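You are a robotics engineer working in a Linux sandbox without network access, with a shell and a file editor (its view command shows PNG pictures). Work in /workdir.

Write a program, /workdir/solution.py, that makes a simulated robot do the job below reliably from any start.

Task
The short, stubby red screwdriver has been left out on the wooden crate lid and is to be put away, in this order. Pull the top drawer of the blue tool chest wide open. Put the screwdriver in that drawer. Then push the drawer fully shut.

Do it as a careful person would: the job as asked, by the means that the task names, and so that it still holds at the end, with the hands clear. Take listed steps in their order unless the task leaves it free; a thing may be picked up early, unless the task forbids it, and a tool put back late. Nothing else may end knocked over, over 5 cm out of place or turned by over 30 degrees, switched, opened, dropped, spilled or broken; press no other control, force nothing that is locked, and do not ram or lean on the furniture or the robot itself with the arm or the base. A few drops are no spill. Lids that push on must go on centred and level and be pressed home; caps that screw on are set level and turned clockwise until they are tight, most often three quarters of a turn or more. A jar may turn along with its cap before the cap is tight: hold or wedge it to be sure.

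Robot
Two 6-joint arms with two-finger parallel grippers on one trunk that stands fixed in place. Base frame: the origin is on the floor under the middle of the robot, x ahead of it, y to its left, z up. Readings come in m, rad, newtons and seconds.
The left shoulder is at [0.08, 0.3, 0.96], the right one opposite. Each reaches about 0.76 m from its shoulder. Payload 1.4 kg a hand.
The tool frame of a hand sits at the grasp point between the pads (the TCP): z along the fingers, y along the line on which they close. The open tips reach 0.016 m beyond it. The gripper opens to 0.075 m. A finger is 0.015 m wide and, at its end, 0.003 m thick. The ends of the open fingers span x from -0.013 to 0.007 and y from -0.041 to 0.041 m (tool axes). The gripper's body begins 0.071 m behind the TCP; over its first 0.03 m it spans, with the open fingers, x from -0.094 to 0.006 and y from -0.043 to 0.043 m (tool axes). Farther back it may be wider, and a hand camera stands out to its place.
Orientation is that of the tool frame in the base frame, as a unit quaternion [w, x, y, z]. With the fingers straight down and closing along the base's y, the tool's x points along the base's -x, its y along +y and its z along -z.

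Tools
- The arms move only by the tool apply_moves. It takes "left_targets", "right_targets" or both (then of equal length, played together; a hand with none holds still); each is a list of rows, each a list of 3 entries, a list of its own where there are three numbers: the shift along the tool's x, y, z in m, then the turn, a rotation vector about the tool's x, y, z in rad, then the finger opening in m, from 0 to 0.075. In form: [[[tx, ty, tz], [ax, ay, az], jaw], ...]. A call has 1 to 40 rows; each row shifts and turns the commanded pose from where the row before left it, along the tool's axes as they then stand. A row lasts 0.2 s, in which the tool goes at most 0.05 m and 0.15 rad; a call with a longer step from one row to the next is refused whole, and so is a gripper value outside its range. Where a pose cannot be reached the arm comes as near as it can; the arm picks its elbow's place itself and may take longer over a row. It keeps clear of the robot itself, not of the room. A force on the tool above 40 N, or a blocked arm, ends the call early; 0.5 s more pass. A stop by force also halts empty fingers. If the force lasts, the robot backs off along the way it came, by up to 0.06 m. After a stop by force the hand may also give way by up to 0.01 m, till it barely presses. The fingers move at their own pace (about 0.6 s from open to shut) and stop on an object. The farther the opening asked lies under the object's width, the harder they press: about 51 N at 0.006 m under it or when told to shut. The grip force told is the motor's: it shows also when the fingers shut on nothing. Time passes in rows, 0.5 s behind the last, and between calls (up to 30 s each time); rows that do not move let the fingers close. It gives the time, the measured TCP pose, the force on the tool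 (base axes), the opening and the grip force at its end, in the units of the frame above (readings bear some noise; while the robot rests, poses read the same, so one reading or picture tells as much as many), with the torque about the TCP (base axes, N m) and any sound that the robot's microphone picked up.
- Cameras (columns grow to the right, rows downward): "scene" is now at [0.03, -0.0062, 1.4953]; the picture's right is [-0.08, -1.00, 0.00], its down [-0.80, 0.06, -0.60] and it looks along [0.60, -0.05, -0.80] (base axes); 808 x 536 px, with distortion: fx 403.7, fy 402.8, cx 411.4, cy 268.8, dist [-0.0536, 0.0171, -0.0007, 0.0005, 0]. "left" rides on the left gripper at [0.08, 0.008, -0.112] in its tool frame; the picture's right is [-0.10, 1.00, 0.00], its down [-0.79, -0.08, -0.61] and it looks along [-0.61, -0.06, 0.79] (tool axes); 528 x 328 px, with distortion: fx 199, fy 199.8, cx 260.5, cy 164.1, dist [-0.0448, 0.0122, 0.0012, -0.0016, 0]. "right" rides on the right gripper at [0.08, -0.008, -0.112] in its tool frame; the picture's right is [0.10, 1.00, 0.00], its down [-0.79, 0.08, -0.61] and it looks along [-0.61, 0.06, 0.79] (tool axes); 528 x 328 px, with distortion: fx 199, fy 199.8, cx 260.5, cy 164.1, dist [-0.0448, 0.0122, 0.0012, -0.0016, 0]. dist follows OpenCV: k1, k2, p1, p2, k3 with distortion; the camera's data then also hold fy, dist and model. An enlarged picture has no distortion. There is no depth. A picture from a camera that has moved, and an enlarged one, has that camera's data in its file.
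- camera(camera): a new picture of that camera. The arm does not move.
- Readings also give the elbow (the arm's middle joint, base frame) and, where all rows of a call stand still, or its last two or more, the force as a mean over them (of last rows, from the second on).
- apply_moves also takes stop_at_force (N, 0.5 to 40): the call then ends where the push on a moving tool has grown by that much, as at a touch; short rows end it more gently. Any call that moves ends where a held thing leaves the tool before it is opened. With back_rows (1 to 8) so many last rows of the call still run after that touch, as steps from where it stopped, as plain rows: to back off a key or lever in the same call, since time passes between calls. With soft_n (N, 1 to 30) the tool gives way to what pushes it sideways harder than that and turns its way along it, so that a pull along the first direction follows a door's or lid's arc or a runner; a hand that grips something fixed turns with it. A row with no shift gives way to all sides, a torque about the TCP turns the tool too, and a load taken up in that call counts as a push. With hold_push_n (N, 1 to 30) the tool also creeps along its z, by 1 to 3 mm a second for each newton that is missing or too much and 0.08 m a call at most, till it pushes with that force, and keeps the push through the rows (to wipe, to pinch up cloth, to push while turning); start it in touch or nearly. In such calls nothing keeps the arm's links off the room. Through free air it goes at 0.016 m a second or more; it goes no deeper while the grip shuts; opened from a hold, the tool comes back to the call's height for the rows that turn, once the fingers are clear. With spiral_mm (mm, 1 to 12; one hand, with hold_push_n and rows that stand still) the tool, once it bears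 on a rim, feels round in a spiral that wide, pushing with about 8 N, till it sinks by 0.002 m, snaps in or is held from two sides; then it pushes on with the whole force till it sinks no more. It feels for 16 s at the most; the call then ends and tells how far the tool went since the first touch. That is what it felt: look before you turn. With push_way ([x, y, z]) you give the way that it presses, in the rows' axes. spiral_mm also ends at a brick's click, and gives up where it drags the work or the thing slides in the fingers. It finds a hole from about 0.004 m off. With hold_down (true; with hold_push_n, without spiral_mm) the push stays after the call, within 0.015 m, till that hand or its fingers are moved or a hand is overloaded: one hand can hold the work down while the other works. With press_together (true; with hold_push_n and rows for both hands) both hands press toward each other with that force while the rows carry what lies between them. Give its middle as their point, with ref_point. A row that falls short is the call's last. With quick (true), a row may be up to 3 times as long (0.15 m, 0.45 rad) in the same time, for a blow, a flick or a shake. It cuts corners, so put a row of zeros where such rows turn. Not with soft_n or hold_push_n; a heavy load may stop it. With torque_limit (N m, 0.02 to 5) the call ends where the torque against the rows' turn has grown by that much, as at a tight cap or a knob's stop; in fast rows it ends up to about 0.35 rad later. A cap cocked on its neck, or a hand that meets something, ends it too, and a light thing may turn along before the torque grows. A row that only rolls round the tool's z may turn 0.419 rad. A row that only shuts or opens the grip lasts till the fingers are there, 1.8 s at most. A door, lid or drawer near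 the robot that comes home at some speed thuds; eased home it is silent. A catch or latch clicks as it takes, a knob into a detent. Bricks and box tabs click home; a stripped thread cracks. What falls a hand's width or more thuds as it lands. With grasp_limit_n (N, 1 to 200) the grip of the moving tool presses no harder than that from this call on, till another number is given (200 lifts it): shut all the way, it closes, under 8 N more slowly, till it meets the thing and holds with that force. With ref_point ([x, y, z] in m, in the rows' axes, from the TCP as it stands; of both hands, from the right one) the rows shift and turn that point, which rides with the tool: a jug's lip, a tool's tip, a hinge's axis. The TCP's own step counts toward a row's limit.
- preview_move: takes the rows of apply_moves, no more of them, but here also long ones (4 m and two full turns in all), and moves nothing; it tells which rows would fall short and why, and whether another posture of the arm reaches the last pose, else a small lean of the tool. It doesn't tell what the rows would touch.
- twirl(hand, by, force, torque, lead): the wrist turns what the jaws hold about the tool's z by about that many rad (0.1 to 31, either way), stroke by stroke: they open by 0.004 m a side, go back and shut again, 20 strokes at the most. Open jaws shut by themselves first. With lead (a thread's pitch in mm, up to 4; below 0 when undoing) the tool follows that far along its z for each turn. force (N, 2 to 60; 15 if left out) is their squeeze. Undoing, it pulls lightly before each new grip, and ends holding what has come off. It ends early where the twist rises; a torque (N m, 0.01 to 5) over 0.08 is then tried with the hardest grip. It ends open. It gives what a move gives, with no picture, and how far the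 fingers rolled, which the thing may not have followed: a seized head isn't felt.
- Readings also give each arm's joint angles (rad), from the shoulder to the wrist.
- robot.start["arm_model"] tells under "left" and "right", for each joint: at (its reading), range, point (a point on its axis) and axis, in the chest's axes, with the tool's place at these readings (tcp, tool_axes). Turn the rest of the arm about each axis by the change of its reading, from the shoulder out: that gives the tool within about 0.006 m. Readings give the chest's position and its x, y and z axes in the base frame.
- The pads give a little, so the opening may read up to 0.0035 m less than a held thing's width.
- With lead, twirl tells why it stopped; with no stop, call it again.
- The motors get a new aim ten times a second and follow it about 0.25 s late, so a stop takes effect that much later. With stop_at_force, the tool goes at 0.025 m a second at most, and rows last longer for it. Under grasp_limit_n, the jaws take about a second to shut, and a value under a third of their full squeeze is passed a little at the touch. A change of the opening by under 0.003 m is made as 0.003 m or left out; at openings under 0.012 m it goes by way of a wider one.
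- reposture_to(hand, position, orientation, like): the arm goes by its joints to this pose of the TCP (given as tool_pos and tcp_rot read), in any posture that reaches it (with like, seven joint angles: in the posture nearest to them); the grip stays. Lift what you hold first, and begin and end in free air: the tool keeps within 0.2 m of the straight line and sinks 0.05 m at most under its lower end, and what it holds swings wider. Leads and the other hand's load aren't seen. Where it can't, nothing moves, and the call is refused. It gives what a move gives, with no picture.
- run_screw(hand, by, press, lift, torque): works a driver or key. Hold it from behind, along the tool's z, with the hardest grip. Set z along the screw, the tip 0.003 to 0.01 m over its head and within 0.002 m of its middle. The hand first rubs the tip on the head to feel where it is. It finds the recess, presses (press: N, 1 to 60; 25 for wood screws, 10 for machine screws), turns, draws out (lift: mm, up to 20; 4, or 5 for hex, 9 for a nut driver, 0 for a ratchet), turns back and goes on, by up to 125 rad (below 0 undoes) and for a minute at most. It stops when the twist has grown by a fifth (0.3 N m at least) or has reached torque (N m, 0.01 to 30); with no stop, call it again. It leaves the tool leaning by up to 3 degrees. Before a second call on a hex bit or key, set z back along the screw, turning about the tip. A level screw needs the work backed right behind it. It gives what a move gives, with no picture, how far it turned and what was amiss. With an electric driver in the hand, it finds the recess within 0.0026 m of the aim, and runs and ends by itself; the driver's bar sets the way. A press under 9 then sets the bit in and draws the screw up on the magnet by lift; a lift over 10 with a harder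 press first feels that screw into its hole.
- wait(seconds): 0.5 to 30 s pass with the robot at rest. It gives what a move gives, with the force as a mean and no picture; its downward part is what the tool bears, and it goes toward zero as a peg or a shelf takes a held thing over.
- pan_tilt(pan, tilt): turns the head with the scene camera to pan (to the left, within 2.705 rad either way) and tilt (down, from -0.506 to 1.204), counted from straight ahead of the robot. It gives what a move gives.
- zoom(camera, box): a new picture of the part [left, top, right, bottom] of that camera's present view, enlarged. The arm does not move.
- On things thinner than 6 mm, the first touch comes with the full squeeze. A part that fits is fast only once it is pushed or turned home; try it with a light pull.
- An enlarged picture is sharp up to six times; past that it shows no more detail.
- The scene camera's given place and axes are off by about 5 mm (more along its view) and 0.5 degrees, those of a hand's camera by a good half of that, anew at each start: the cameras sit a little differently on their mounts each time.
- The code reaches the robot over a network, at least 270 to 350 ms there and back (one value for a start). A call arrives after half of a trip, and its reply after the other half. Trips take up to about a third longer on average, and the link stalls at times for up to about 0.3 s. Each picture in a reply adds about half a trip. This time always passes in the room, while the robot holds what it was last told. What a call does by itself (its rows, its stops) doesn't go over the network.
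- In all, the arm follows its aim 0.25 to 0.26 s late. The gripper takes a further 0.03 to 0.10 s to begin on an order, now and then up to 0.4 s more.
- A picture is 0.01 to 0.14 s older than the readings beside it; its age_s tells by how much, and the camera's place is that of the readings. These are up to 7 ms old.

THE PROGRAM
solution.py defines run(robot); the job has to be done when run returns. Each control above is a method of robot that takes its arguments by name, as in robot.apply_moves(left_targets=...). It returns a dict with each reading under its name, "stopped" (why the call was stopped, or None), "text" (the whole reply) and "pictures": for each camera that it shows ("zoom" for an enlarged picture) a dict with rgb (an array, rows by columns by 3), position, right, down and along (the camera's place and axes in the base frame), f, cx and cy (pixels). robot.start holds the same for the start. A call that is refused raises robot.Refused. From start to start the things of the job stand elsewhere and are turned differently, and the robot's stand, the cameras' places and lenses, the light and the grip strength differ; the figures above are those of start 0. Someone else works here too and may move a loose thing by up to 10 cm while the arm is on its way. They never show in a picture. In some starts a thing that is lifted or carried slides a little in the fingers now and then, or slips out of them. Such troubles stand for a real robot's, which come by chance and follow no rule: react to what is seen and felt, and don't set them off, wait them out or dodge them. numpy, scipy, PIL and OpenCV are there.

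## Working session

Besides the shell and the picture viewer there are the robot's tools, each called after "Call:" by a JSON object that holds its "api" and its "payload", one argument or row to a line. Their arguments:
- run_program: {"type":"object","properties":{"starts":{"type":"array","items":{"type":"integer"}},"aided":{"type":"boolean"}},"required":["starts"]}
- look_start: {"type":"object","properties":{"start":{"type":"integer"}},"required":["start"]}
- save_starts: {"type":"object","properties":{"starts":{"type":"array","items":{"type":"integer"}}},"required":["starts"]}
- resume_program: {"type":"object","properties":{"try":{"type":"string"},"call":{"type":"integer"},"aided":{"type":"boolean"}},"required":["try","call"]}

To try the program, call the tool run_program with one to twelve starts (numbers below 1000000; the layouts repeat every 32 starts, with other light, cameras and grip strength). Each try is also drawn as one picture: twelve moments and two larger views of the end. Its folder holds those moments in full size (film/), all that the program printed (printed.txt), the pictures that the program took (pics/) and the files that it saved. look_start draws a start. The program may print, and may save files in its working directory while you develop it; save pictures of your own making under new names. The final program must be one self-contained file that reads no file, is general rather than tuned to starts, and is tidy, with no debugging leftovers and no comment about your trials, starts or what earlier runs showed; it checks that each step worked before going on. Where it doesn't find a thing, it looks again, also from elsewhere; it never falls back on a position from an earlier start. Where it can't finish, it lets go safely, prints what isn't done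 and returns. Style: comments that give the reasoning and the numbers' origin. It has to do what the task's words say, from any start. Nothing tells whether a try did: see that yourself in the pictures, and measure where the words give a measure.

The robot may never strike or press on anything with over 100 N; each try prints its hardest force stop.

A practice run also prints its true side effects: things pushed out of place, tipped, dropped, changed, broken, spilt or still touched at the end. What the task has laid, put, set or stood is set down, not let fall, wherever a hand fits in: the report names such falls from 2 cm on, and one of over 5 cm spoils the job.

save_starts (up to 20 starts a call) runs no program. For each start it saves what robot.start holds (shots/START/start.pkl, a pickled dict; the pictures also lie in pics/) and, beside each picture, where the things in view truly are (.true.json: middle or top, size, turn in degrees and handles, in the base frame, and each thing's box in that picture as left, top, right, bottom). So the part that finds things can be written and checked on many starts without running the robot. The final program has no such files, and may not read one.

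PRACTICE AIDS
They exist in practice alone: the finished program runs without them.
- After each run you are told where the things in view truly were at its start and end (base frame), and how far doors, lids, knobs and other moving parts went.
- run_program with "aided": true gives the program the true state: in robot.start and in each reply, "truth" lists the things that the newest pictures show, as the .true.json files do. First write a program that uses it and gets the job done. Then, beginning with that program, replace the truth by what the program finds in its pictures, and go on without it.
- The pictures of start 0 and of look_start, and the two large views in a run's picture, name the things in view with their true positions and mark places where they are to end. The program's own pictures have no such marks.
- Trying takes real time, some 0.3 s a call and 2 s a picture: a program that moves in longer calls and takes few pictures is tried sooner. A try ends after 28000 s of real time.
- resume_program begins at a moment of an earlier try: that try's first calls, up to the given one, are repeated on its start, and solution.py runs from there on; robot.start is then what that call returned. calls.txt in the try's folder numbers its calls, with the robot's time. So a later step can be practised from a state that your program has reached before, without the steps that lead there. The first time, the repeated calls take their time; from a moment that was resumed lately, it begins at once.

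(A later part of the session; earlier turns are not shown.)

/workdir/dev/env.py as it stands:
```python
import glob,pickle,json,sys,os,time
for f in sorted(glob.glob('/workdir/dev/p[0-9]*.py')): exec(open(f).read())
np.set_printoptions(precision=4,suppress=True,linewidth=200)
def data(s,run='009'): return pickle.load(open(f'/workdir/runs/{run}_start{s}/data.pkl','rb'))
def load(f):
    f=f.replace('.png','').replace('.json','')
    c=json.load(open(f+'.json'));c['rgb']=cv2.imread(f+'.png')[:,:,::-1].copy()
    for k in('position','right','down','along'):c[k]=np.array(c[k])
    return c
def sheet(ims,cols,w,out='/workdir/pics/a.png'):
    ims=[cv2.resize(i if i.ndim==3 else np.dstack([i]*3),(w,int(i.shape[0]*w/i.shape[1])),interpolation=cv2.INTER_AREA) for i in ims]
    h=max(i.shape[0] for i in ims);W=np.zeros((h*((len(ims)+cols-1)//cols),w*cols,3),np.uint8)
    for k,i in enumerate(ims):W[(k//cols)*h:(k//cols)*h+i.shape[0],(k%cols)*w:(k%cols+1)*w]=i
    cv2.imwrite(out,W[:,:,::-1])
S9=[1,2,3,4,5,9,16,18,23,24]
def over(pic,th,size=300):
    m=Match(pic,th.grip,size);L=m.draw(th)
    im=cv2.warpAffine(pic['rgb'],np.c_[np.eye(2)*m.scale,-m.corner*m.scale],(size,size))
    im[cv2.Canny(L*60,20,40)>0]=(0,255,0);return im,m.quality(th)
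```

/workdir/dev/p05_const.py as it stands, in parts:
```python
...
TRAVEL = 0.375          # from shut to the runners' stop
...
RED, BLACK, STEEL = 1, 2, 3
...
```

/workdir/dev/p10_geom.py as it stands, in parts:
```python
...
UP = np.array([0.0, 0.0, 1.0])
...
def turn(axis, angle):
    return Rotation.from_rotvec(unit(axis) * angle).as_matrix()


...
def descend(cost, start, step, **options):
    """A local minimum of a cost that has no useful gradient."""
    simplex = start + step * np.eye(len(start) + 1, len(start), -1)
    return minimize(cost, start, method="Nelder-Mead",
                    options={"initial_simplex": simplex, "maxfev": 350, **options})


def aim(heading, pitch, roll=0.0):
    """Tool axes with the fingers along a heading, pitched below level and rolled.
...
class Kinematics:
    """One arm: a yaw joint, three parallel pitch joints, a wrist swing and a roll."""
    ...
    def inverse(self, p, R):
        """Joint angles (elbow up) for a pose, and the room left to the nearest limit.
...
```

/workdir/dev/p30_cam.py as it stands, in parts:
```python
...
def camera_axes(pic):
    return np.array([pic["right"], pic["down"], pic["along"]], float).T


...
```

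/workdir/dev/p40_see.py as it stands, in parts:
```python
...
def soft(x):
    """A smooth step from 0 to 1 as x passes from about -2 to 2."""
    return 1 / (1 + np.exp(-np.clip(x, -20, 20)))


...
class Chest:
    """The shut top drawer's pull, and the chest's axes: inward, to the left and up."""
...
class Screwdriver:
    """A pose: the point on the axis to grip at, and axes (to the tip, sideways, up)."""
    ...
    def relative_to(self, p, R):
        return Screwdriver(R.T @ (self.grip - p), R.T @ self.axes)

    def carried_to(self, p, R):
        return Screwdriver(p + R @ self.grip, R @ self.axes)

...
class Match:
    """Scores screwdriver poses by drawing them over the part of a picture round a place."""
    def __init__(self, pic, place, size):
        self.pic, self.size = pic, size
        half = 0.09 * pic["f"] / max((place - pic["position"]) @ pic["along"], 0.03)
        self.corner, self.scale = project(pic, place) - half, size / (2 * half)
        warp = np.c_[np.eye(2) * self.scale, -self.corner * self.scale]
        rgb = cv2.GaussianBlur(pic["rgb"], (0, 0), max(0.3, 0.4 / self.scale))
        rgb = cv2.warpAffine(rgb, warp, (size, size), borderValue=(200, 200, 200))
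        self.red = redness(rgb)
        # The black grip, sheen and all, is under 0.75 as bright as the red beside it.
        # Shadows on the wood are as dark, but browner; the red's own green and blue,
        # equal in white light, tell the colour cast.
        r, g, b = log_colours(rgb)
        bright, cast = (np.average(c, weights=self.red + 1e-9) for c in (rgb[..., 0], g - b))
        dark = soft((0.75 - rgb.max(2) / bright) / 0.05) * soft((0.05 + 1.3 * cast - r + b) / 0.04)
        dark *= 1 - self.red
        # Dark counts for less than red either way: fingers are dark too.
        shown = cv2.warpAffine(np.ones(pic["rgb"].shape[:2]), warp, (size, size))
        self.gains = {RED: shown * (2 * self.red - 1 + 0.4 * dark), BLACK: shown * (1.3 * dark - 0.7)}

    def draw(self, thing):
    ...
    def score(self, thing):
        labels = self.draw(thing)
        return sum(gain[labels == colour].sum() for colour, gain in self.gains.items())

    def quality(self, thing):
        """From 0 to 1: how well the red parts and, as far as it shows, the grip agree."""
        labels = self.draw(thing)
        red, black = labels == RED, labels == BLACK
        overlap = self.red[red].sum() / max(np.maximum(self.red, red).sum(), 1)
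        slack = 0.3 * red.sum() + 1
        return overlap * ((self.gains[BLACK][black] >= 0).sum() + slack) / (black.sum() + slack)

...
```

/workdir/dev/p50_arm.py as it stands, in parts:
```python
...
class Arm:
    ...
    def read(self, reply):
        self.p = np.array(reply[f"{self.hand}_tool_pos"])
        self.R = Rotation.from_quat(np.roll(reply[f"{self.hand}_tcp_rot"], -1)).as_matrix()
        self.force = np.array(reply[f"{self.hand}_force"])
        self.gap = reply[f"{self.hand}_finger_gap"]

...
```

View /workdir/pics/a.png

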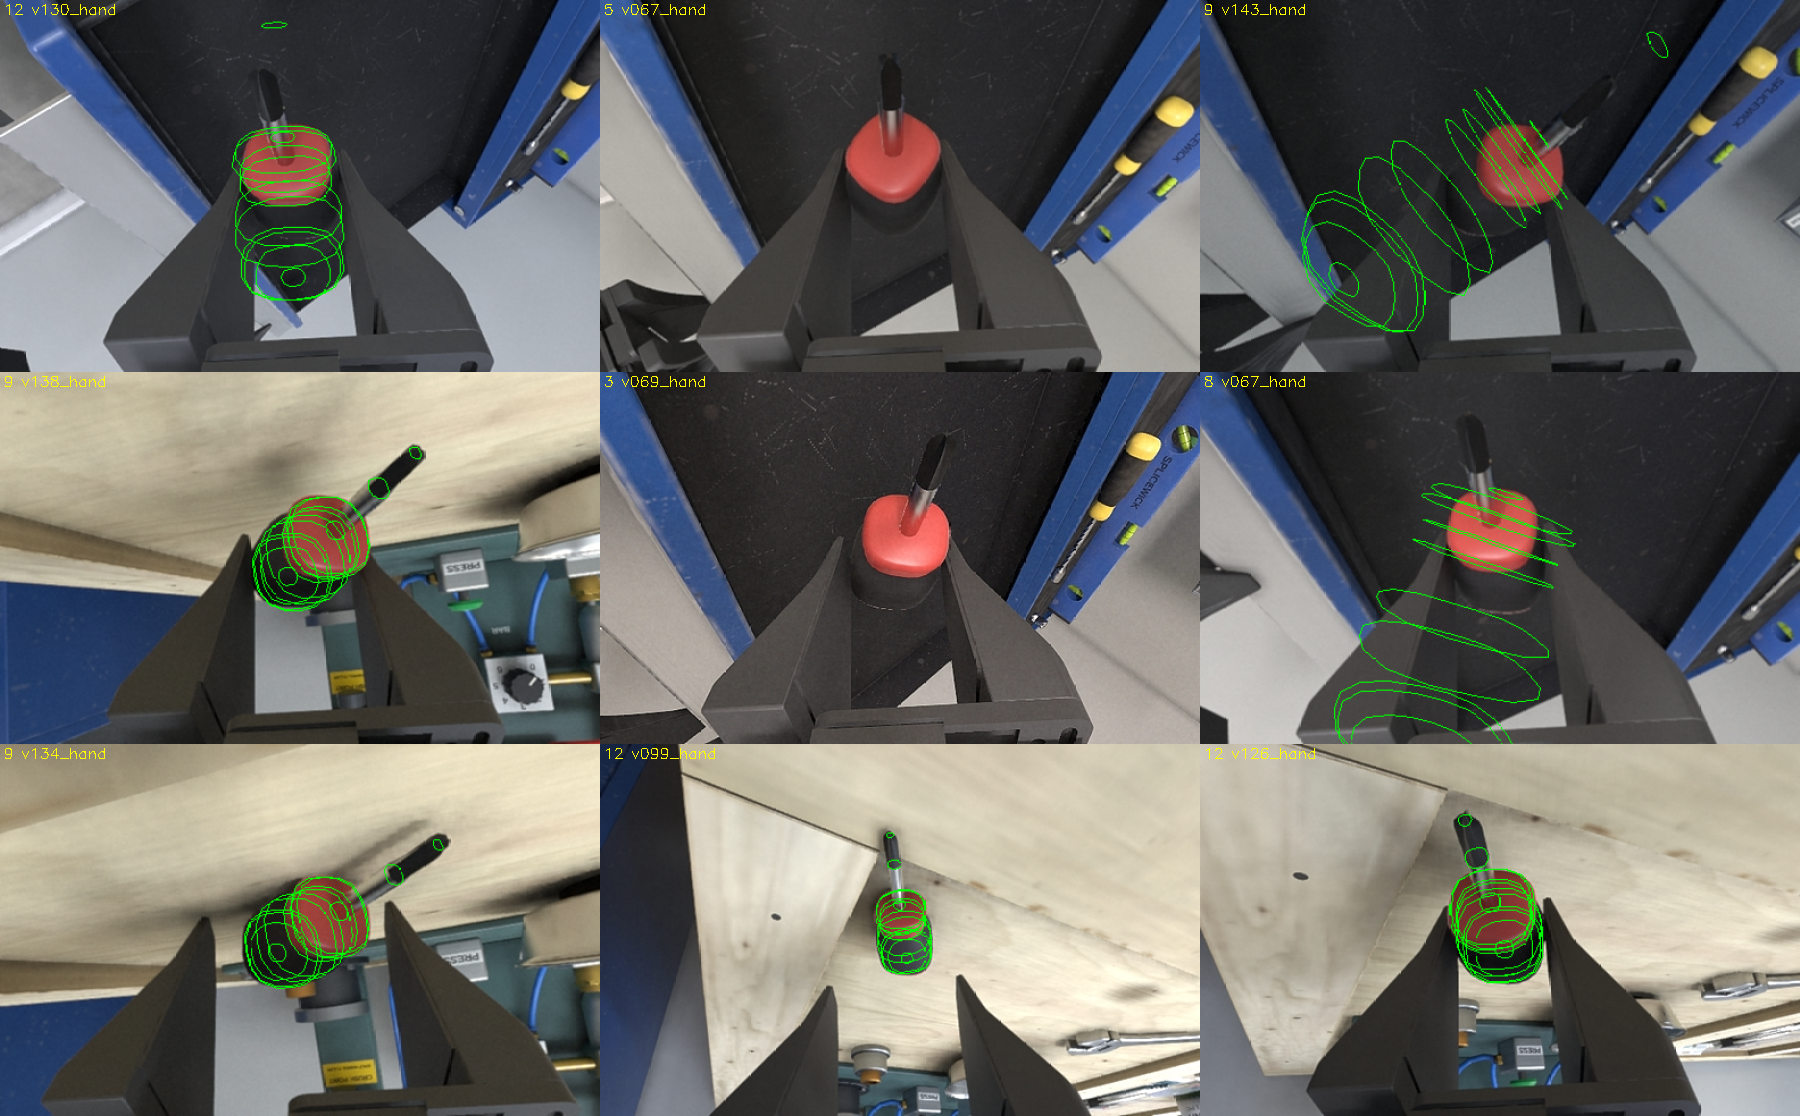

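```bash
cd /workdir; cat > dev/t25.py <<'EOF'
exec(open('/workdir/dev/env.py').read())
# in-hand pairs: (lift picture, entry picture); poses in the camera frame
import re
def camframe(pic): return pic['position'],camera_axes(pic)
pairs=[]
for d in sorted(glob.glob('/workdir/runs/01[0-2]_start*')):
    fs=sorted(glob.glob(d+'/v*hand.pkl'))
    L=open(d+'/log.txt').read().split('\n')
    a,b=fs[-2:]
    n=int(re.search(r'v(\d+)_',a).group(1))
    m=re.findall(r'\[([^\]]*)\]',L[n])
    if len(m)<3: print('skip',d,L[n]);continue
    g=np.array(m[0].split(),float);h,dip=np.radians(np.array(m[2].split(),float))
    th=Screwdriver(g,turn(UP,h)@turn([0,1,0],-dip))
    pairs.append((d[-12:],pickle.load(open(a,'rb')),pickle.load(open(b,'rb')),th))
pickle.dump([(n,a,b,t.grip,t.axes) for n,a,b,t in pairs],open('/workdir/pics/pairs.pkl','wb'))
ims=[]
for n,a,b,th in pairs:
    m=Match(a,th.grip,130)
    e=th.relative_to(*camframe(a)).carried_to(*camframe(b))
    mb=Match(b,e.grip,130)
    print(n,'dark share', np.median(m.gains[BLACK]),np.mean(m.gains[BLACK]>0),np.median(mb.gains[BLACK]),np.mean(mb.gains[BLACK]>0))
    ims+= [over(a,th)[0],over(b,e)[0]]
sheet(ims,8,230)
EOF
python3 dev/t25.py
```

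```text
skip /workdir/runs/011_start16 hand sees None None None None
skip /workdir/runs/011_start4 hand sees None None None None
skip /workdir/runs/012_start11 shut on 0.0348 0.0330
skip /workdir/runs/012_start12 shut on 0.0344 0.0330
s/010_start1 dark share -0.3281249988637096 0.12289940828402367 0.4779837696978152 0.5705325443786983
s/011_start0 dark share -0.6958835502392032 0.11059171597633136 0.4333573153229029 0.574319526627219
/011_start23 dark share 0.0 0.0770414201183432 0.0 0.49662721893491124
/012_start10 dark share -0.6998822311542532 0.11088757396449704 0.29712100587506174 0.6377514792899408
s/012_start2 dark share -0.6996627511465687 0.19183431952662722 0.5378796513738628 0.6710650887573965
s/012_start3 dark share -0.5863203023971284 0.1929585798816568 0.3210546539648108 0.6827218934911242
s/012_start5 dark share -0.6741724749697042 0.1346153846153846 0.4290314783909601 0.6457396449704143
s/012_start6 dark share -0.6999999932225788 0.1344378698224852 0.44668905580626617 0.6373372781065089
s/012_start7 dark share -0.699994324117731 0.12846153846153846 0.46104628794870506 0.6742603550295858
s/012_start8 dark share -0.6999891227522395 0.1172189349112426 0.44556140892575735 0.6787573964497041
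s/012_start9 dark share -0.47899211138432696 0.22656804733727812 0.46992156203112156 0.5893491124260355
```

View /workdir/pics/a.png

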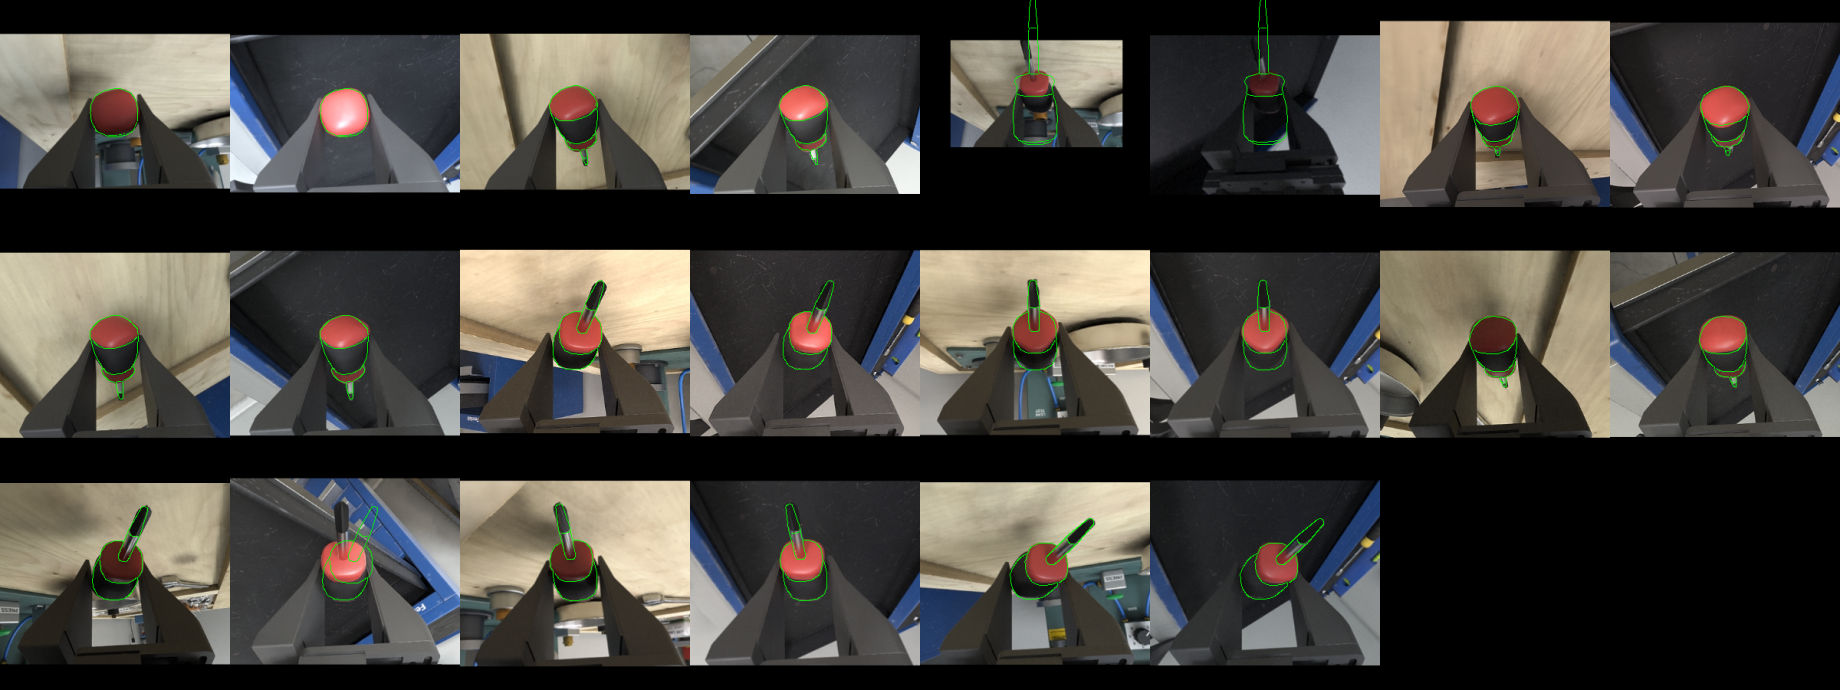

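```bash
cd /workdir; python3 - <<'EOF'
import re
s=open('dev/p40_see.py').read()
s=s.replace('''        # Dark counts for less than red either way: fingers are dark too.
        shown = cv2.warpAffine(np.ones(pic["rgb"].shape[:2]), warp, (size, size))
        self.gains = {RED: shown * (2 * self.red - 1 + 0.4 * dark), BLACK: shown * (1.3 * dark - 0.7)}
''','''        # Dark counts for less than red either way, as fingers are dark too. Before the
        # drawer's black liner it earns nothing, and the bright shaft stands out instead.
        shown = cv2.warpAffine(np.ones(pic["rgb"].shape[:2]), warp, (size, size))
        gloom = soft((np.average(dark, weights=shown + 1e-9) - 0.5) / 0.04)
        self.gains = {RED: shown * (2 * self.red - 1 + 0.4 * dark * (1 - gloom)),
                      BLACK: shown * ((1.3 * dark - 0.7) * (1 - gloom) + 0.3 * gloom * np.minimum(2 * dark - 1, 0)),
                      STEEL: shown * gloom * (1 - 2 * dark)}
''')
open('dev/p40_see.py','w').write(s)
EOF
cat > dev/t26.py <<'EOF'
exec(open('/workdir/dev/env.py').read())
def camframe(pic): return pic['position'],camera_axes(pic)
pairs=pickle.load(open('/workdir/pics/pairs.pkl','rb'))
def refine_held(self, thing, anchor, k1, k2):
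    ways = camera_axes(self.pic)[:, :2]
    red = self.red.sum()
    def pose(v):
        return Screwdriver(anchor.grip + 0.004 * ways @ v[:2], anchor.axes @ turn(UP, 0.1*v[2]) @ turn([0, 1, 0], 0.1*v[3]))
    def cost(v):
        return red*(k1*(v[0]**2+v[1]**2)+k2*(v[2]**2+v[3]**2)) - self.score(pose(v))
    r=descend(cost,np.zeros(4),1,xatol=.05,fatol=.5)
    r=descend(cost,r.x,1,xatol=.05,fatol=.5)
    return pose(r.x)
rng=np.random.default_rng(0)
ims=[]
for n,a,b,g,ax in pairs:
    if 'start23' in n: continue
    th=Screwdriver(g,ax)
    for name,pic,e in (('lid',a,th),('drw',b,th.relative_to(*camframe(a)).carried_to(*camframe(b)))):
        out=[]
        for k in range(4):
            p=Screwdriver(e.grip+(k>0)*rng.normal(0,.003,3),e.axes@turn(UP,(k>0)*rng.normal(0,.2))@turn([0,1,0],(k>0)*rng.normal(0,.2)))
            m=Match(pic,p.grip,200)
            r=refine_held(m,p,p,0.01,0.002)
            tip=lambda t:t.grip+.074*t.axes[:,0]
            out.append('%4.1f/%4.1f>%4.1f/%4.1f q%.2f'%(1e3*np.linalg.norm(p.grip-e.grip),1e3*np.linalg.norm(tip(p)-tip(e)),1e3*np.linalg.norm(r.grip-e.grip),1e3*np.linalg.norm(tip(r)-tip(e)),m.quality(r)))
            if k==1: ims.append(over(pic,r)[0])
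        print(n,name,' | '.join(out))
sheet(ims,8,230)
EOF
python3 dev/t26.py
```

```text
s/010_start1 lid  0.0/ 0.0> 0.1/ 1.2 q0.88 |  5.0/22.5> 1.0/ 3.4 q0.86 |  7.2/12.0> 1.9/15.3 q0.86 |  2.9/17.7> 3.4/21.9 q0.88
s/010_start1 drw  0.0/ 0.0> 1.0/ 6.6 q0.68 |  3.6/ 9.4> 3.8/13.9 q0.65 |  3.1/ 5.6> 1.6/11.3 q0.68 |  2.3/24.7> 3.8/22.7 q0.66
s/011_start0 lid  0.0/ 0.0> 0.0/ 0.4 q0.84 |  7.4/31.5> 7.3/ 6.0 q0.76 |  3.8/21.6> 2.4/ 2.6 q0.84 |  2.7/20.0> 2.0/ 1.7 q0.82
s/011_start0 drw  0.0/ 0.0> 0.5/ 2.1 q0.81 |  6.2/38.9> 6.2/ 6.0 q0.80 |  3.6/25.7> 3.3/ 3.4 q0.82 |  5.2/25.2> 0.7/ 2.3 q0.81
/012_start10 lid  0.0/ 0.0> 0.2/ 0.7 q0.77 |  4.7/23.3> 3.0/ 2.7 q0.76 |  5.0/12.5> 2.4/ 2.1 q0.75 |  3.6/25.0> 2.1/ 2.1 q0.77
/012_start10 drw  0.0/ 0.0> 0.0/ 5.9 q0.71 |  4.8/35.9> 0.6/ 5.6 q0.73 |  1.8/10.2> 0.6/ 6.7 q0.73 |  5.3/19.9> 5.2/ 7.2 q0.77
s/012_start2 lid  0.0/ 0.0> 0.2/ 1.0 q0.83 |  4.9/19.3> 1.8/ 1.7 q0.83 |  3.4/16.6> 2.2/ 1.7 q0.82 |  6.3/36.3> 4.4/ 3.6 q0.78
s/012_start2 drw  0.0/ 0.0> 0.3/ 0.5 q0.82 |  5.8/20.3> 4.8/ 3.8 q0.76 |  2.7/ 8.8> 1.3/ 1.3 q0.80 |  4.6/40.5> 1.0/ 1.3 q0.82
s/012_start3 lid  0.0/ 0.0> 0.0/ 0.3 q0.66 |  4.5/29.8> 0.6/ 0.4 q0.67 |  4.2/ 8.1> 2.3/ 3.8 q0.65 |  5.4/26.4> 5.7/14.8 q0.56
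s/012_start3 drw  0.0/ 0.0> 1.0/ 2.2 q0.70 |  4.7/ 9.8> 2.3/ 4.3 q0.69 |  7.7/11.6> 1.3/ 1.2 q0.72 |  6.5/16.2> 6.2/ 5.7 q0.63
s/012_start5 lid  0.0/ 0.0> 0.1/ 0.2 q0.70 |  4.2/25.0> 0.5/ 0.9 q0.68 |  7.3/ 2.9> 2.5/ 3.3 q0.69 |  2.4/48.2> 2.1/ 4.0 q0.66
s/012_start5 drw  0.0/ 0.0> 1.5/ 1.8 q0.72 |  5.1/15.8> 2.0/ 2.4 q0.71 |  6.1/34.1> 2.5/ 4.1 q0.70 |  7.0/46.0>10.5/17.6 q0.61
s/012_start6 lid  0.0/ 0.0> 0.2/ 1.6 q0.79 |  7.8/26.3> 5.3/ 5.2 q0.74 |  3.3/16.7> 1.9/ 2.3 q0.78 |  3.3/37.4> 1.6/ 2.5 q0.78
s/012_start6 drw  0.0/ 0.0> 0.4/ 0.3 q0.78 |  3.0/22.0> 2.6/ 2.5 q0.76 |  9.1/18.0> 1.0/ 1.5 q0.78 |  2.2/30.2> 4.2/29.9 q0.75
s/012_start7 lid  0.0/ 0.0> 0.0/ 0.7 q0.70 |  4.4/15.2> 2.3/ 2.8 q0.68 |  5.9/20.2> 5.7/ 6.7 q0.63 |  2.1/20.3> 0.4/ 0.8 q0.69
s/012_start7 drw  0.0/ 0.0> 2.2/12.1 q0.71 |  1.9/ 7.9> 2.5/12.1 q0.70 |  4.0/19.5> 2.8/12.5 q0.72 |  2.6/16.2> 2.7/13.8 q0.70
s/012_start8 lid  0.0/ 0.0> 0.1/ 0.0 q0.66 |  1.7/ 3.3> 1.2/ 1.4 q0.66 |  5.0/ 4.2> 3.3/ 4.3 q0.66 |  3.5/27.0> 1.2/ 1.1 q0.65
s/012_start8 drw  0.0/ 0.0> 2.8/ 5.9 q0.71 |  4.3/29.9> 3.0/ 5.2 q0.71 |  7.7/23.9> 5.2/ 7.2 q0.76 |  1.3/18.6> 3.4/ 4.1 q0.70
s/012_start9 lid  0.0/ 0.0> 0.9/ 0.5 q0.65 |  3.5/16.8> 4.5/ 7.7 q0.59 |  2.7/27.6> 1.0/ 1.1 q0.66 |  4.0/14.8> 5.5/11.0 q0.54
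s/012_start9 drw  0.0/ 0.0> 3.1/ 8.2 q0.75 |  3.8/15.1> 4.4/ 6.4 q0.74 |  2.9/14.1> 4.3/ 7.8 q0.73 |  5.8/13.4> 4.6/10.3 q0.76
```

View /workdir/pics/a.png

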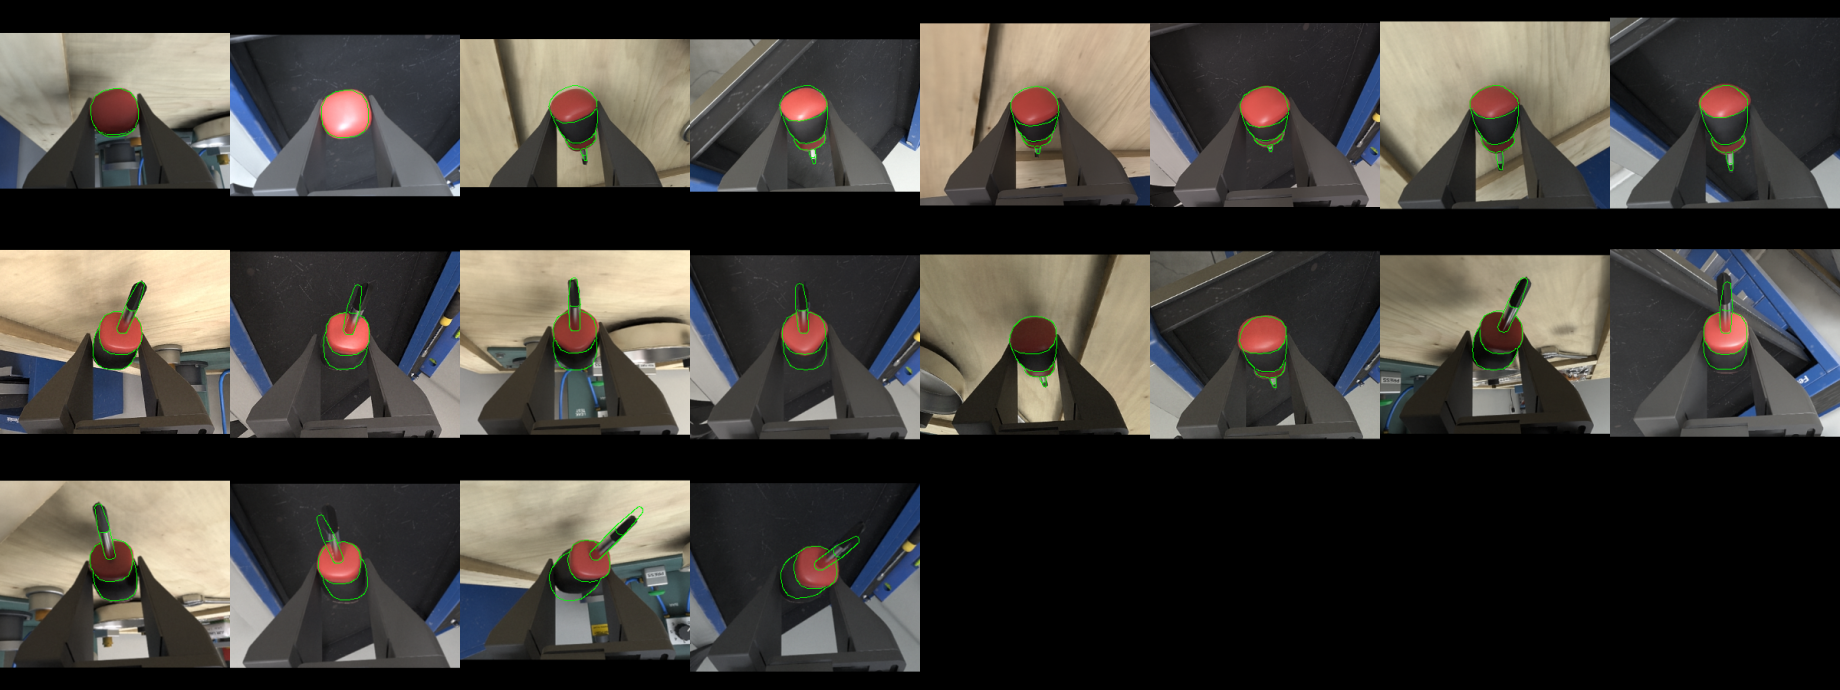

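```bash
cd /workdir; for s in 12 9 7; do echo == $s; sed -n '/in drawer/,$p' runs/012_start$s/log.txt | sed 's/  */ /g' | cut -c1-130; done;  echo; sed -n '/^pinch /,/^drawer/p' runs/012_start12/log.txt | sed 's/  */ /g' | cut -c1-130
```

```text
== 12
in drawer [ 0.5371 -0.1115 0.8685]
 r t263 p [ 0.7484 -0.5468 0.9164] lag [-6.7 4.4 1.4] F [-13.8 6.2 0.3] gap 0.0248 
 r t264 p [ 0.7836 -0.5474 0.917 ] lag [-8.7 4.3 0.8] F [-12.3 6.7 -1.4] gap 0.0252 
 r t265 p [ 0.7863 -0.5474 0.9173] lag [-8.4 4.2 0.5] F [-8.3 5.2 -0.4] gap 0.0252 
 r t266 p [ 0.7901 -0.5472 0.9173] lag [-9.2 3.9 0.5] F [-6.5 4.3 -0.7] gap 0.0252 
 r t268 p [ 0.7936 -0.5474 0.9174] lag [-9.7 4.1 0.4] F [-7.7 4.9 -1.9] gap 0.0252 
 r t269 p [ 0.7953 -0.5461 0.9168] lag [-8.4 2.7 1. ] F [-7. 2.3 -0.9] gap 0.0248 stopped in row 1 (right hand): the force on the 
 r t270 p [ 0.7969 -0.5436 0.9159] lag [ 1.4 -2.6 0.9] F [-19.1 6.2 1.6] gap 0.0248 stopped in row 1 (right hand): the force on th
 r t271 p [ 0.7974 -0.5431 0.9162] lag [ 2.5 -0.6 -0.3] F [-10.9 3.2 0.7] gap 0.0248 stopped in row 1 (right hand): the force on t
drawer -0.0007 0.0248
 r t274 p [ 0.7957 -0.5433 0.917 ] lag [ 1.7 0.2 -0.8] F [1.1 0.2 0.5] gap 0.0596 
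 r t277 p [ 0.7259 -0.5379 0.9011] lag [ 1.5 -3.7 15.1] F [ 5.9 -0.9 -3.7] gap 0.0596 
 r t283 p [ 0.4029 -0.2968 0.9546] lag [-2.9 -3.3 -4.6] F [ 2.6 -0.5 -0.2] gap 0.0596 
rough chest [ 0.7748 -0.3499 0.912 ]
shut check True [-1.3169 0.0743 0.6006]
== 9
in drawer [ 0.5999 -0.0454 0.8685]
 r t285 p [ 0.753 -0.2612 0.9156] lag [-2.2 1.2 -1.5] F [-12.7 -0.7 0.2] gap 0.0274 
 r t286 p [ 0.7926 -0.2614 0.9162] lag [-3.3 1.2 -2.1] F [-16.8 -0.8 -0.1] gap 0.0274 
 r t287 p [ 0.7955 -0.2615 0.9165] lag [-3.2 1.3 -2.4] F [-17.1 -1.8 -0.5] gap 0.0274 
 r t288 p [ 0.7998 -0.2615 0.9166] lag [-4.5 1.3 -2.5] F [-7.8 1.1 -1.2] gap 0.0274 
 r t290 p [ 0.803 -0.2618 0.9166] lag [-4.7 1.6 -2.5] F [-5.2 1.4 -1.9] gap 0.0274 
 r t291 p [ 0.8048 -0.2617 0.9167] lag [-3.5 1.4 -2.6] F [-8. 0.7 -1.7] gap 0.0278 
 r t292 p [ 0.8061 -0.2605 0.916 ] lag [-1.8 0.2 -1.9] F [-8.3 -0.2 0.5] gap 0.0270 stopped in row 1 (right hand): the force on th
 r t293 p [ 0.8062 -0.2607 0.916 ] lag [2.9 0.2 0. ] F [4.5 1.7 0.7] gap 0.0270 stopped in row 1 (right hand): the force on the to
drawer 0.0003 0.0270
 r t295 p [ 0.8052 -0.2606 0.9098] lag [ 1. -0.1 6.2] F [ 2. 1.4 -2. ] gap 0.0599 
 r t297 p [ 0.7363 -0.2623 0.9064] lag [-0.1 2. 9.6] F [ 8. 1.1 -2.7] gap 0.0599 
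 r t304 p [ 0.4022 -0.3036 0.9579] lag [-2.1 3.5 -7.9] F [ 1.7 -0.6 -0.2] gap 0.0599 
rough chest [ 0.8097 -0.21 0.912 ]
shut check True [ 0.0519 0.0146 -0.0376]
== 7
in drawer [ 0.576 -0.0071 0.8685]
 r t136 p [ 0.7012 -0.0884 0.9193] lag [-4.6 -2.3 -7.4] F [-12.3 -6.5 -1. ] gap 0.0243 
 r t137 p [ 0.7433 -0.0877 0.9202] lag [-7.5 -3.1 -8.3] F [-10.4 -5.3 -1.6] gap 0.0243 
 r t138 p [ 0.7465 -0.088 0.9203] lag [-7.7 -2.8 -8.4] F [-8.7 -5.3 -2.1] gap 0.0243 
 r t139 p [ 0.7489 -0.0879 0.9203] lag [-7.1 -2.9 -8.4] F [-11.2 -6.5 -1.1] gap 0.0243 
 r t140 p [ 0.7527 -0.0878 0.9201] lag [-7.9 -3. -8.2] F [-12.5 -7.2 -0.8] gap 0.0243 
 r t142 p [ 0.7543 -0.0889 0.9204] lag [-6.5 -1.9 -8.5] F [-1.5 -0.6 -0.8] gap 0.0241 stopped in row 1 (right hand): the force on 
 r t143 p [ 0.7547 -0.0898 0.9204] lag [2.6 0.9 0. ] F [ 5.9 2. -3.6] gap 0.0240 stopped in row 1 (right hand): the force on the t
drawer 0.0007 0.0240
 r t145 p [ 0.7549 -0.089 0.9203] lag [-0.2 -0.8 0.1] F [ 3.9 0.9 -2.8] gap 0.0600 
 r t148 p [ 0.6867 -0.0905 0.9106] lag [-2. 0.8 9.8] F [ 5.2 2.7 -2.3] gap 0.0600 
 r t154 p [ 0.4038 -0.2986 0.954 ] lag [-4. -1.3 -4. ] F [ 0.9 1.4 -0.2] gap 0.0600 
rough chest [ 0.7647 -0.21 0.912 ]
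shut check True [ 0.0307 0.0114 -0.2617]

pinch [ 0.7794 -0.5408 0.916 ] [ 0.99 -0.0216 -0.1392]
 r t14 p [ 0.3997 -0.2997 0.9495] lag [ 0.3 -0.4 0.5] F [1.4 0.3 0.7] gap 0.0599 
 r t20 p [ 0.7061 -0.5368 0.9184] lag [ 1.3 -2.4 -2.4] F [-5.2 2.9 2.8] gap 0.0599 
 r t22 p [ 0.7452 -0.5409 0.9239] lag [ 2.2 0.8 -7.9] F [-9. 3.9 2. ] gap 0.0599 
 r t23 p [ 0.7622 -0.541 0.9162] lag [ 2.3 1.5 -8.1] F [-14. 6. 4.] gap 0.0599 
 r t24 p [ 0.7664 -0.5415 0.9155] lag [ 1.1 1.9 -7.4] F [-11.2 3.3 2.6] gap 0.0599 
 r t25 p [ 0.7692 -0.5415 0.9164] lag [ 1.3 1.8 -8.3] F [-9.6 2.2 2.1] gap 0.0599 
 r t26 p [ 0.7722 -0.5414 0.9165] lag [ 1.3 1.7 -8.4] F [-9.4 2.7 2.1] gap 0.0599 
 r t27 p [ 0.7754 -0.5414 0.9165] lag [ 1.1 1.6 -8.4] F [-9.5 4.7 2.5] gap 0.0599 
 r t28 p [ 0.7781 -0.5425 0.9162] lag [ 1.4 2.6 -8.1] F [-9.2 2.6 1.8] gap 0.0599 
 r t30 p [ 0.7816 -0.5427 0.9166] lag [ 0.9 2.8 -8.5] F [-12. 3.3 1.8] gap 0.0599 
 r t31 p [ 0.7839 -0.5426 0.9165] lag [ 1.6 2.6 -8.4] F [-8.6 2.3 1.9] gap 0.0599 
 r t32 p [ 0.787 -0.5431 0.9167] lag [ 1.5 3. -8.6] F [-9.3 2.4 1.5] gap 0.0599 
 r t33 p [ 0.7906 -0.5426 0.9161] lag [ 0.9 2.5 -8. ] F [-7.8 3. 2.1] gap 0.0599 
 r t34 p [ 0.7932 -0.5429 0.9159] lag [ 1.3 2.7 -7.8] F [-11.1 2.9 2.5] gap 0.0599 
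 r t35 p [ 0.7969 -0.5442 0.9167] lag [ 0.6 3.9 -8.6] F [-6.3 1.8 1.9] gap 0.0599 
 r t36 p [ 0.7974 -0.5435 0.9112] lag [ 3.1 3.2 -3.1] F [-6.7 2.7 0.1] gap 0.0599 stopped in row 1 (right hand): the force on the 
 r t37 p [ 0.8007 -0.5444 0.9206] lag [-0.3 0.8 -9.4] F [ 1.7 -1.5 -0.5] gap 0.0599 
 r t38 p [ 0.8005 -0.5438 0.9177] lag [ 2.9 0.2 -6.5] F [-2.2 0.5 -0.2] gap 0.0599 
 r t39 p [ 0.8005 -0.5437 0.9178] lag [ 5.9 0. -6.6] F [-2.5 0.5 0.1] gap 0.0599 REACH out of reach, approached as far as the arm 
right joints allow a turn about the tool's z of: [0.175, -0.349]
chest position: [0.0, 
 r t40 p [ 0.7958 -0.5442 0.9125] lag [0.7 0.6 5.3] F [-11.4 3.9 2.3] gap 0.0599 
 r t42 p [ 0.7967 -0.5428 0.9168] lag [-0.2 -0.8 1. ] F [-4. 0.4 -0.2] gap 0.0252 
pinched [ 0.7967 -0.5428 0.9168] 0.0252
 r t48 p [ 0.475 -0.542 0.9148] lag [-3.4 5.5 3. ] F [ 7.1 -3.6 -0.1] gap 0.0248 
 r t49 p [ 0.4363 -0.542 0.9149] lag [-3.1 6.3 2.9] F [ 5.9 -4.4 0.1] gap 0.0248 
 r t50 p [ 0.4343 -0.5426 0.9148] lag [-4.1 7. 3. ] F [ 5.5 -3.9 -1. ] gap 0.0248 
 r t51 p [ 0.4317 -0.5417 0.9152] lag [-4.5 6.2 2.6] F [ 5.5 -6.4 -0.4] gap 0.0248 
 r t52 p [ 0.4278 -0.5423 0.9149] lag [-3.6 6.8 2.9] F [ 5.4 -3.3 0. ] gap 0.0248 
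 r t53 p [ 0.4244 -0.5427 0.915 ] lag [-3.2 7.3 2.8] F [ 6.8 -4.4 -0.7] gap 0.0248 
 r t54 p [ 0.4213 -0.5428 0.9152] lag [-3.1 7.4 2.6] F [ 5.5 -4.4 -0.5] gap 0.0248 
 r t55 p [ 0.4188 -0.5423 0.915 ] lag [-3.6 7. 2.8] F [ 6.4 -4.9 -1. ] gap 0.0248 
 r t56 p [ 0.4182 -0.5431 0.9152] lag [-6. 7.9 2.6] F [10.5 -5.4 -0.7] gap 0.0248 
 r t57 p [ 0.4172 -0.5425 0.9146] lag [-8. 7.3 3.2] F [14.1 -5.6 -1.4] gap 0.0248 
drawer 0.3794 0.0248
```

```bash
cd /workdir; for d in runs/01[0-2]*; do echo $d $(grep -m1 '^chest \[' $d/log.txt) $(grep -m1 '^pinch ' $d/log.txt) $(grep -m1 '^pinched ' $d/log.txt); done | sed 's/  */ /g'; ls shots | head -40 | tr '\n' ' '; python3 - <<'EOF'
import json,glob
f=glob.glob('/workdir/shots/12/pics/*scene*.true.json')[0]
print(json.dumps(json.load(open(f)))[:1500])
EOF
```

```text
runs/010_start1 chest [ 0.8033 -0.2132 0.9035] 0.0031 pinch [ 0.8035 -0.2532 0.912 ] [ 0.9781 0.003 -0.2079] pinched [ 0.7989 -0.2529 0.9201] 0.0272
runs/011_start0 chest [ 0.8027 -0.3538 0.9195] -0.0041 pinch [ 0.8029 -0.2938 0.916 ] [ 0.9781 -0.004 -0.2079] pinched [ 0.8156 -0.2902 0.911 ] 0.0273
runs/011_start16 chest [ 0.8086 -0.3644 0.9208] -0.0022 pinch [ 0.8086 -0.3644 0.916 ] [ 0.9781 -0.0022 -0.2079] pinched [ 0.8027 -0.3638 0.9259] 0.0282
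runs/011_start23 chest [ 0.701 -0.258 0.9115] -0.0112 pinch [ 0.7028 -0.098 0.916 ] [ 0.9975 -0.0112 -0.0698] pinched [ 0.708 -0.0948 0.9226] 0.0243
runs/011_start4 chest [ 0.8058 -0.3544 0.926 ] 0.0103 pinch [ 0.8062 -0.3944 0.916 ] [ 0.9781 0.01 -0.2079] pinched [ 0.8185 -0.3955 0.9077] 0.0283
runs/012_start10 chest [ 0.7992 -0.2575 0.915 ] 0.0073 pinch [ 0.7992 -0.2575 0.916 ] [ 0.9781 0.0072 -0.2079] pinched [ 0.8043 -0.255 0.9255] 0.0279
runs/012_start11 chest [ 0.7839 -0.2695 0.9086] -0.0059 pinch [ 0.7845 -0.1695 0.916 ] [ 0.9903 -0.0059 -0.1392] pinched [ 0.8056 -0.1723 0.9189] 0.0256
runs/012_start12 chest [ 0.7833 -0.3608 0.9029] -0.0218 pinch [ 0.7794 -0.5408 0.916 ] [ 0.99 -0.0216 -0.1392] pinched [ 0.7967 -0.5428 0.9168] 0.0252
runs/012_start2 chest [ 0.7948 -0.2522 0.9213] 0.0153 pinch [ 0.7948 -0.2522 0.916 ] [ 0.978 0.015 -0.2079] pinched [ 0.8133 -0.2506 0.9048] 0.0270
runs/012_start3 chest [ 0.7946 -0.2616 0.9145] -0.0023 pinch [ 0.7946 -0.2616 0.916 ] [ 0.9781 -0.0022 -0.2079] pinched [ 0.8151 -0.2603 0.9064] 0.0267
runs/012_start5 chest [ 0.7996 -0.2615 0.9128] -0.0080 pinch [ 0.7995 -0.2815 0.916 ] [ 0.9781 -0.0079 -0.2079] pinched [ 0.8068 -0.2798 0.9232] 0.0277
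runs/012_start6 chest [ 0.8081 -0.362 0.9005] -0.0145 pinch [ 0.8075 -0.402 0.916 ] [ 0.978 -0.0141 -0.2079] pinched [ 0.8139 -0.4037 0.9034] 0.0274
runs/012_start7 chest [ 0.7549 -0.2145 0.9208] -0.0011 pinch [ 0.755 -0.0945 0.916 ] [ 0.9976 -0.0011 -0.0698] pinched [ 0.7554 -0.0906 0.9203] 0.0245
runs/012_start8 chest [ 0.7489 -0.257 0.9117] 0.0001 pinch [ 0.7489 -0.077 0.916 ] [ 0.9976 0.0001 -0.0698] pinched [ 0.7616 -0.0771 0.902 ] 0.0245
runs/012_start9 chest [ 0.8026 -0.2226 0.9196] -0.0057 pinch [ 0.8024 -0.2626 0.916 ] [ 0.9781 -0.0056 -0.2079] pinched [ 0.8065 -0.2602 0.9165] 0.0278
0 1 10 11 12 13 14 15 16 17 18 19 2 20 21 22 23 24 25 26 27 28 29 3 30 31 4 5 6 7 8 9 {"time_s": 0.0, "things": [{"name": "top tool chest drawer", "centre": [0.961, -0.36, 0.872], "handles": [[0.798, -0.36, 0.912]], "moves": "slides", "axis": [-1.0, 0.0, 0.0], "now": 0.0, "shut_open": [0.0, 0.375], "box": [464, 295, 691, 341]}, {"name": "stubby screwdriver", "centre": [0.662, 0.379, 0.816], "size": [0.095, 0.036, 0.033], "yaw": 71.0, "tilt": 0, "foot_top_z": [0.8, 0.833], "handles": [[0.654, 0.354, 0.816]], "box": [309, 346, 329, 362]}, {"name": "adjustable spanner", "centre": [0.683, 0.61, 0.808], "size": [0.208, 0.056, 0.015], "yaw": -65.0, "tilt": 0, "foot_top_z": [0.8, 0.815], "handles": [[0.668, 0.644, 0.805]]}]}
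```

```bash
cd /workdir; cat > dev/t27.py <<'EOF'
exec(open('/workdir/dev/env.py').read())
st=pickle.load(open('/workdir/shots/0/start.pkl','rb'))
K=Kinematics(st,'right')
for cy in(-.36,-.21):
  ch=Chest(np.array([.798,cy,.912]),0.)
  for heading in (0,10,20,-10):
    for pitch in (4,8,12,16,20):
        row=[]
        for aside in np.arange(-.24,.25,.04):
            p=ch.pull+aside*ch.left+.004*UP;R=aim(np.radians(heading),np.radians(pitch),-np.pi/2)
            far=[d for d in np.arange(-.05,.15,.002) if K.inverse(p+d*ch.inward,R)[1]>0]
            near=[d for d in np.arange(.3,.5,.002) if K.inverse(p-d*ch.inward,R)[1]>0]
            row.append('%4d/%4d'%(1000*max(far,default=-.099),1000*(max(near,default=.276)-TRAVEL)))
        print(cy,'h',heading,'p%2d'%pitch,' '.join(row))
  break
EOF
python3 dev/t27.py
```

```text
-0.36 h 0 p 4  -19/ 123   -3/  31   10/ -24   20/ -56   28/ -98   34/ -98   36/ -98   36/ -98   32/ -98   28/ -75   18/ -52    8/ -16   -5/ 123
-0.36 h 0 p 8  -21/ 123   -3/ 123    8/ 123   20/  23   28/ -14   32/ -32   34/ -40   34/ -38   32/ -30   26/  -8   18/  37    6/ 123   -7/ 123
-0.36 h 0 p12  -23/  99   -7/ 115    6/ 123   16/  91   24/  51   30/  31   32/  23   32/  23   28/  35   24/  57   14/ 105    4/ 123   -9/ 123
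-0.36 h 0 p16  -29/  69  -11/  91    2/ 111   12/ 113   20/  61   24/  39   28/  29   28/  31   24/  43   18/  67   10/ 123   -1/ 123  -15/ 123
-0.36 h 0 p20  -35/  41  -19/  67   -5/  93    6/ 119   14/  77   18/  51   22/  41   22/  43   18/  55   12/  85    4/ 123   -7/ 123  -21/ 123
-0.36 h 10 p 4  -29/ 101   -9/ 113    6/ 123   18/ -32   28/ -65   36/ -98   40/ -98   42/ -98   40/ -98   36/ -98   30/ -98   22/ -52   10/ -18
-0.36 h 10 p 8  -31/  61  -11/  79    4/  99   18/ 117   26/  27   34/ -16   38/ -36   40/ -44   40/ -44   36/ -32   30/ -12   20/  27    8/ 123
-0.36 h 10 p12  -33/  21  -15/  45    2/  69   14/  93   24/  75   32/  41   36/  23   38/  17   36/  21   32/  33   26/  61   18/ 117    6/ 123
-0.36 h 10 p16  -39/ -20  -19/  11   -3/  41   10/  71   20/  99   26/  49   30/  31   32/  25   32/  27   28/  41   22/  71   12/ 123    0/ 123
-0.36 h 10 p20  -48/ -61  -25/ -24   -9/  13    2/  49   14/  87   20/  67   24/  43   26/  35   26/  39   22/  55   16/  89    6/ 123   -5/ 123
-0.36 h 20 p 4  -48/  27  -23/  47   -5/  69    8/  89   20/ 111   30/ -63   36/ -98   40/ -98   42/ -98   40/ -98   36/ -98   28/ -73   18/ -48
-0.36 h 20 p 8  -48/ -24  -25/   3   -7/  29    8/  57   20/  85   28/  59   36/ -12   38/ -34   40/ -42   38/ -40   34/ -30   28/  -8   18/  29
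-0.36 h 20 p12  -99/ -98  -29/ -46  -11/ -12    4/  23   16/  59   26/  69   32/  35   36/  21   38/  17   36/  23   32/  39   24/  71   14/ 123
-0.36 h 20 p16  -99/ -98  -35/ -98  -15/ -56    0/ -12   12/  31   22/  73   28/  45   32/  29   32/  25   30/  31   26/  47   20/  81   10/ 123
-0.36 h 20 p20  -99/ -98  -44/ -98  -23/ -98   -7/ -52    6/   1   14/  53   22/  63   26/  41   26/  35   24/  41   20/  61   14/ 101    4/ 123
-0.36 h -10 p 4  -17/  45   -3/ -10    8/ -42   16/ -65   22/ -98   26/ -98   26/ -98   24/ -98   18/ -65   12/ -44    2/  -8  -11/ 123  -27/ 123
-0.36 h -10 p 8  -19/ 123   -3/ 123    6/  35   16/   0   22/ -20   24/ -28   24/ -28   22/ -18   18/   3   10/  61    0/ 123  -13/ 123  -29/ 123
-0.36 h -10 p12  -21/ 123   -7/ 123    4/ 117   12/  71   18/  47   22/  35   22/  33   20/  41   14/  59    8/ 101   -3/ 123  -15/ 123  -33/ 123
-0.36 h -10 p16  -27/ 123  -11/ 123   -1/ 123    8/  79   14/  53   16/  41   18/  39   16/  49   10/  71    2/ 123   -7/ 123  -21/ 123  -37/ 123
-0.36 h -10 p20  -33/ 119  -19/ 123   -7/ 123    2/  97    8/  67   10/  53   12/  51   10/  61    4/  87   -3/ 123  -13/ 123  -27/ 123  -46/ 123
```

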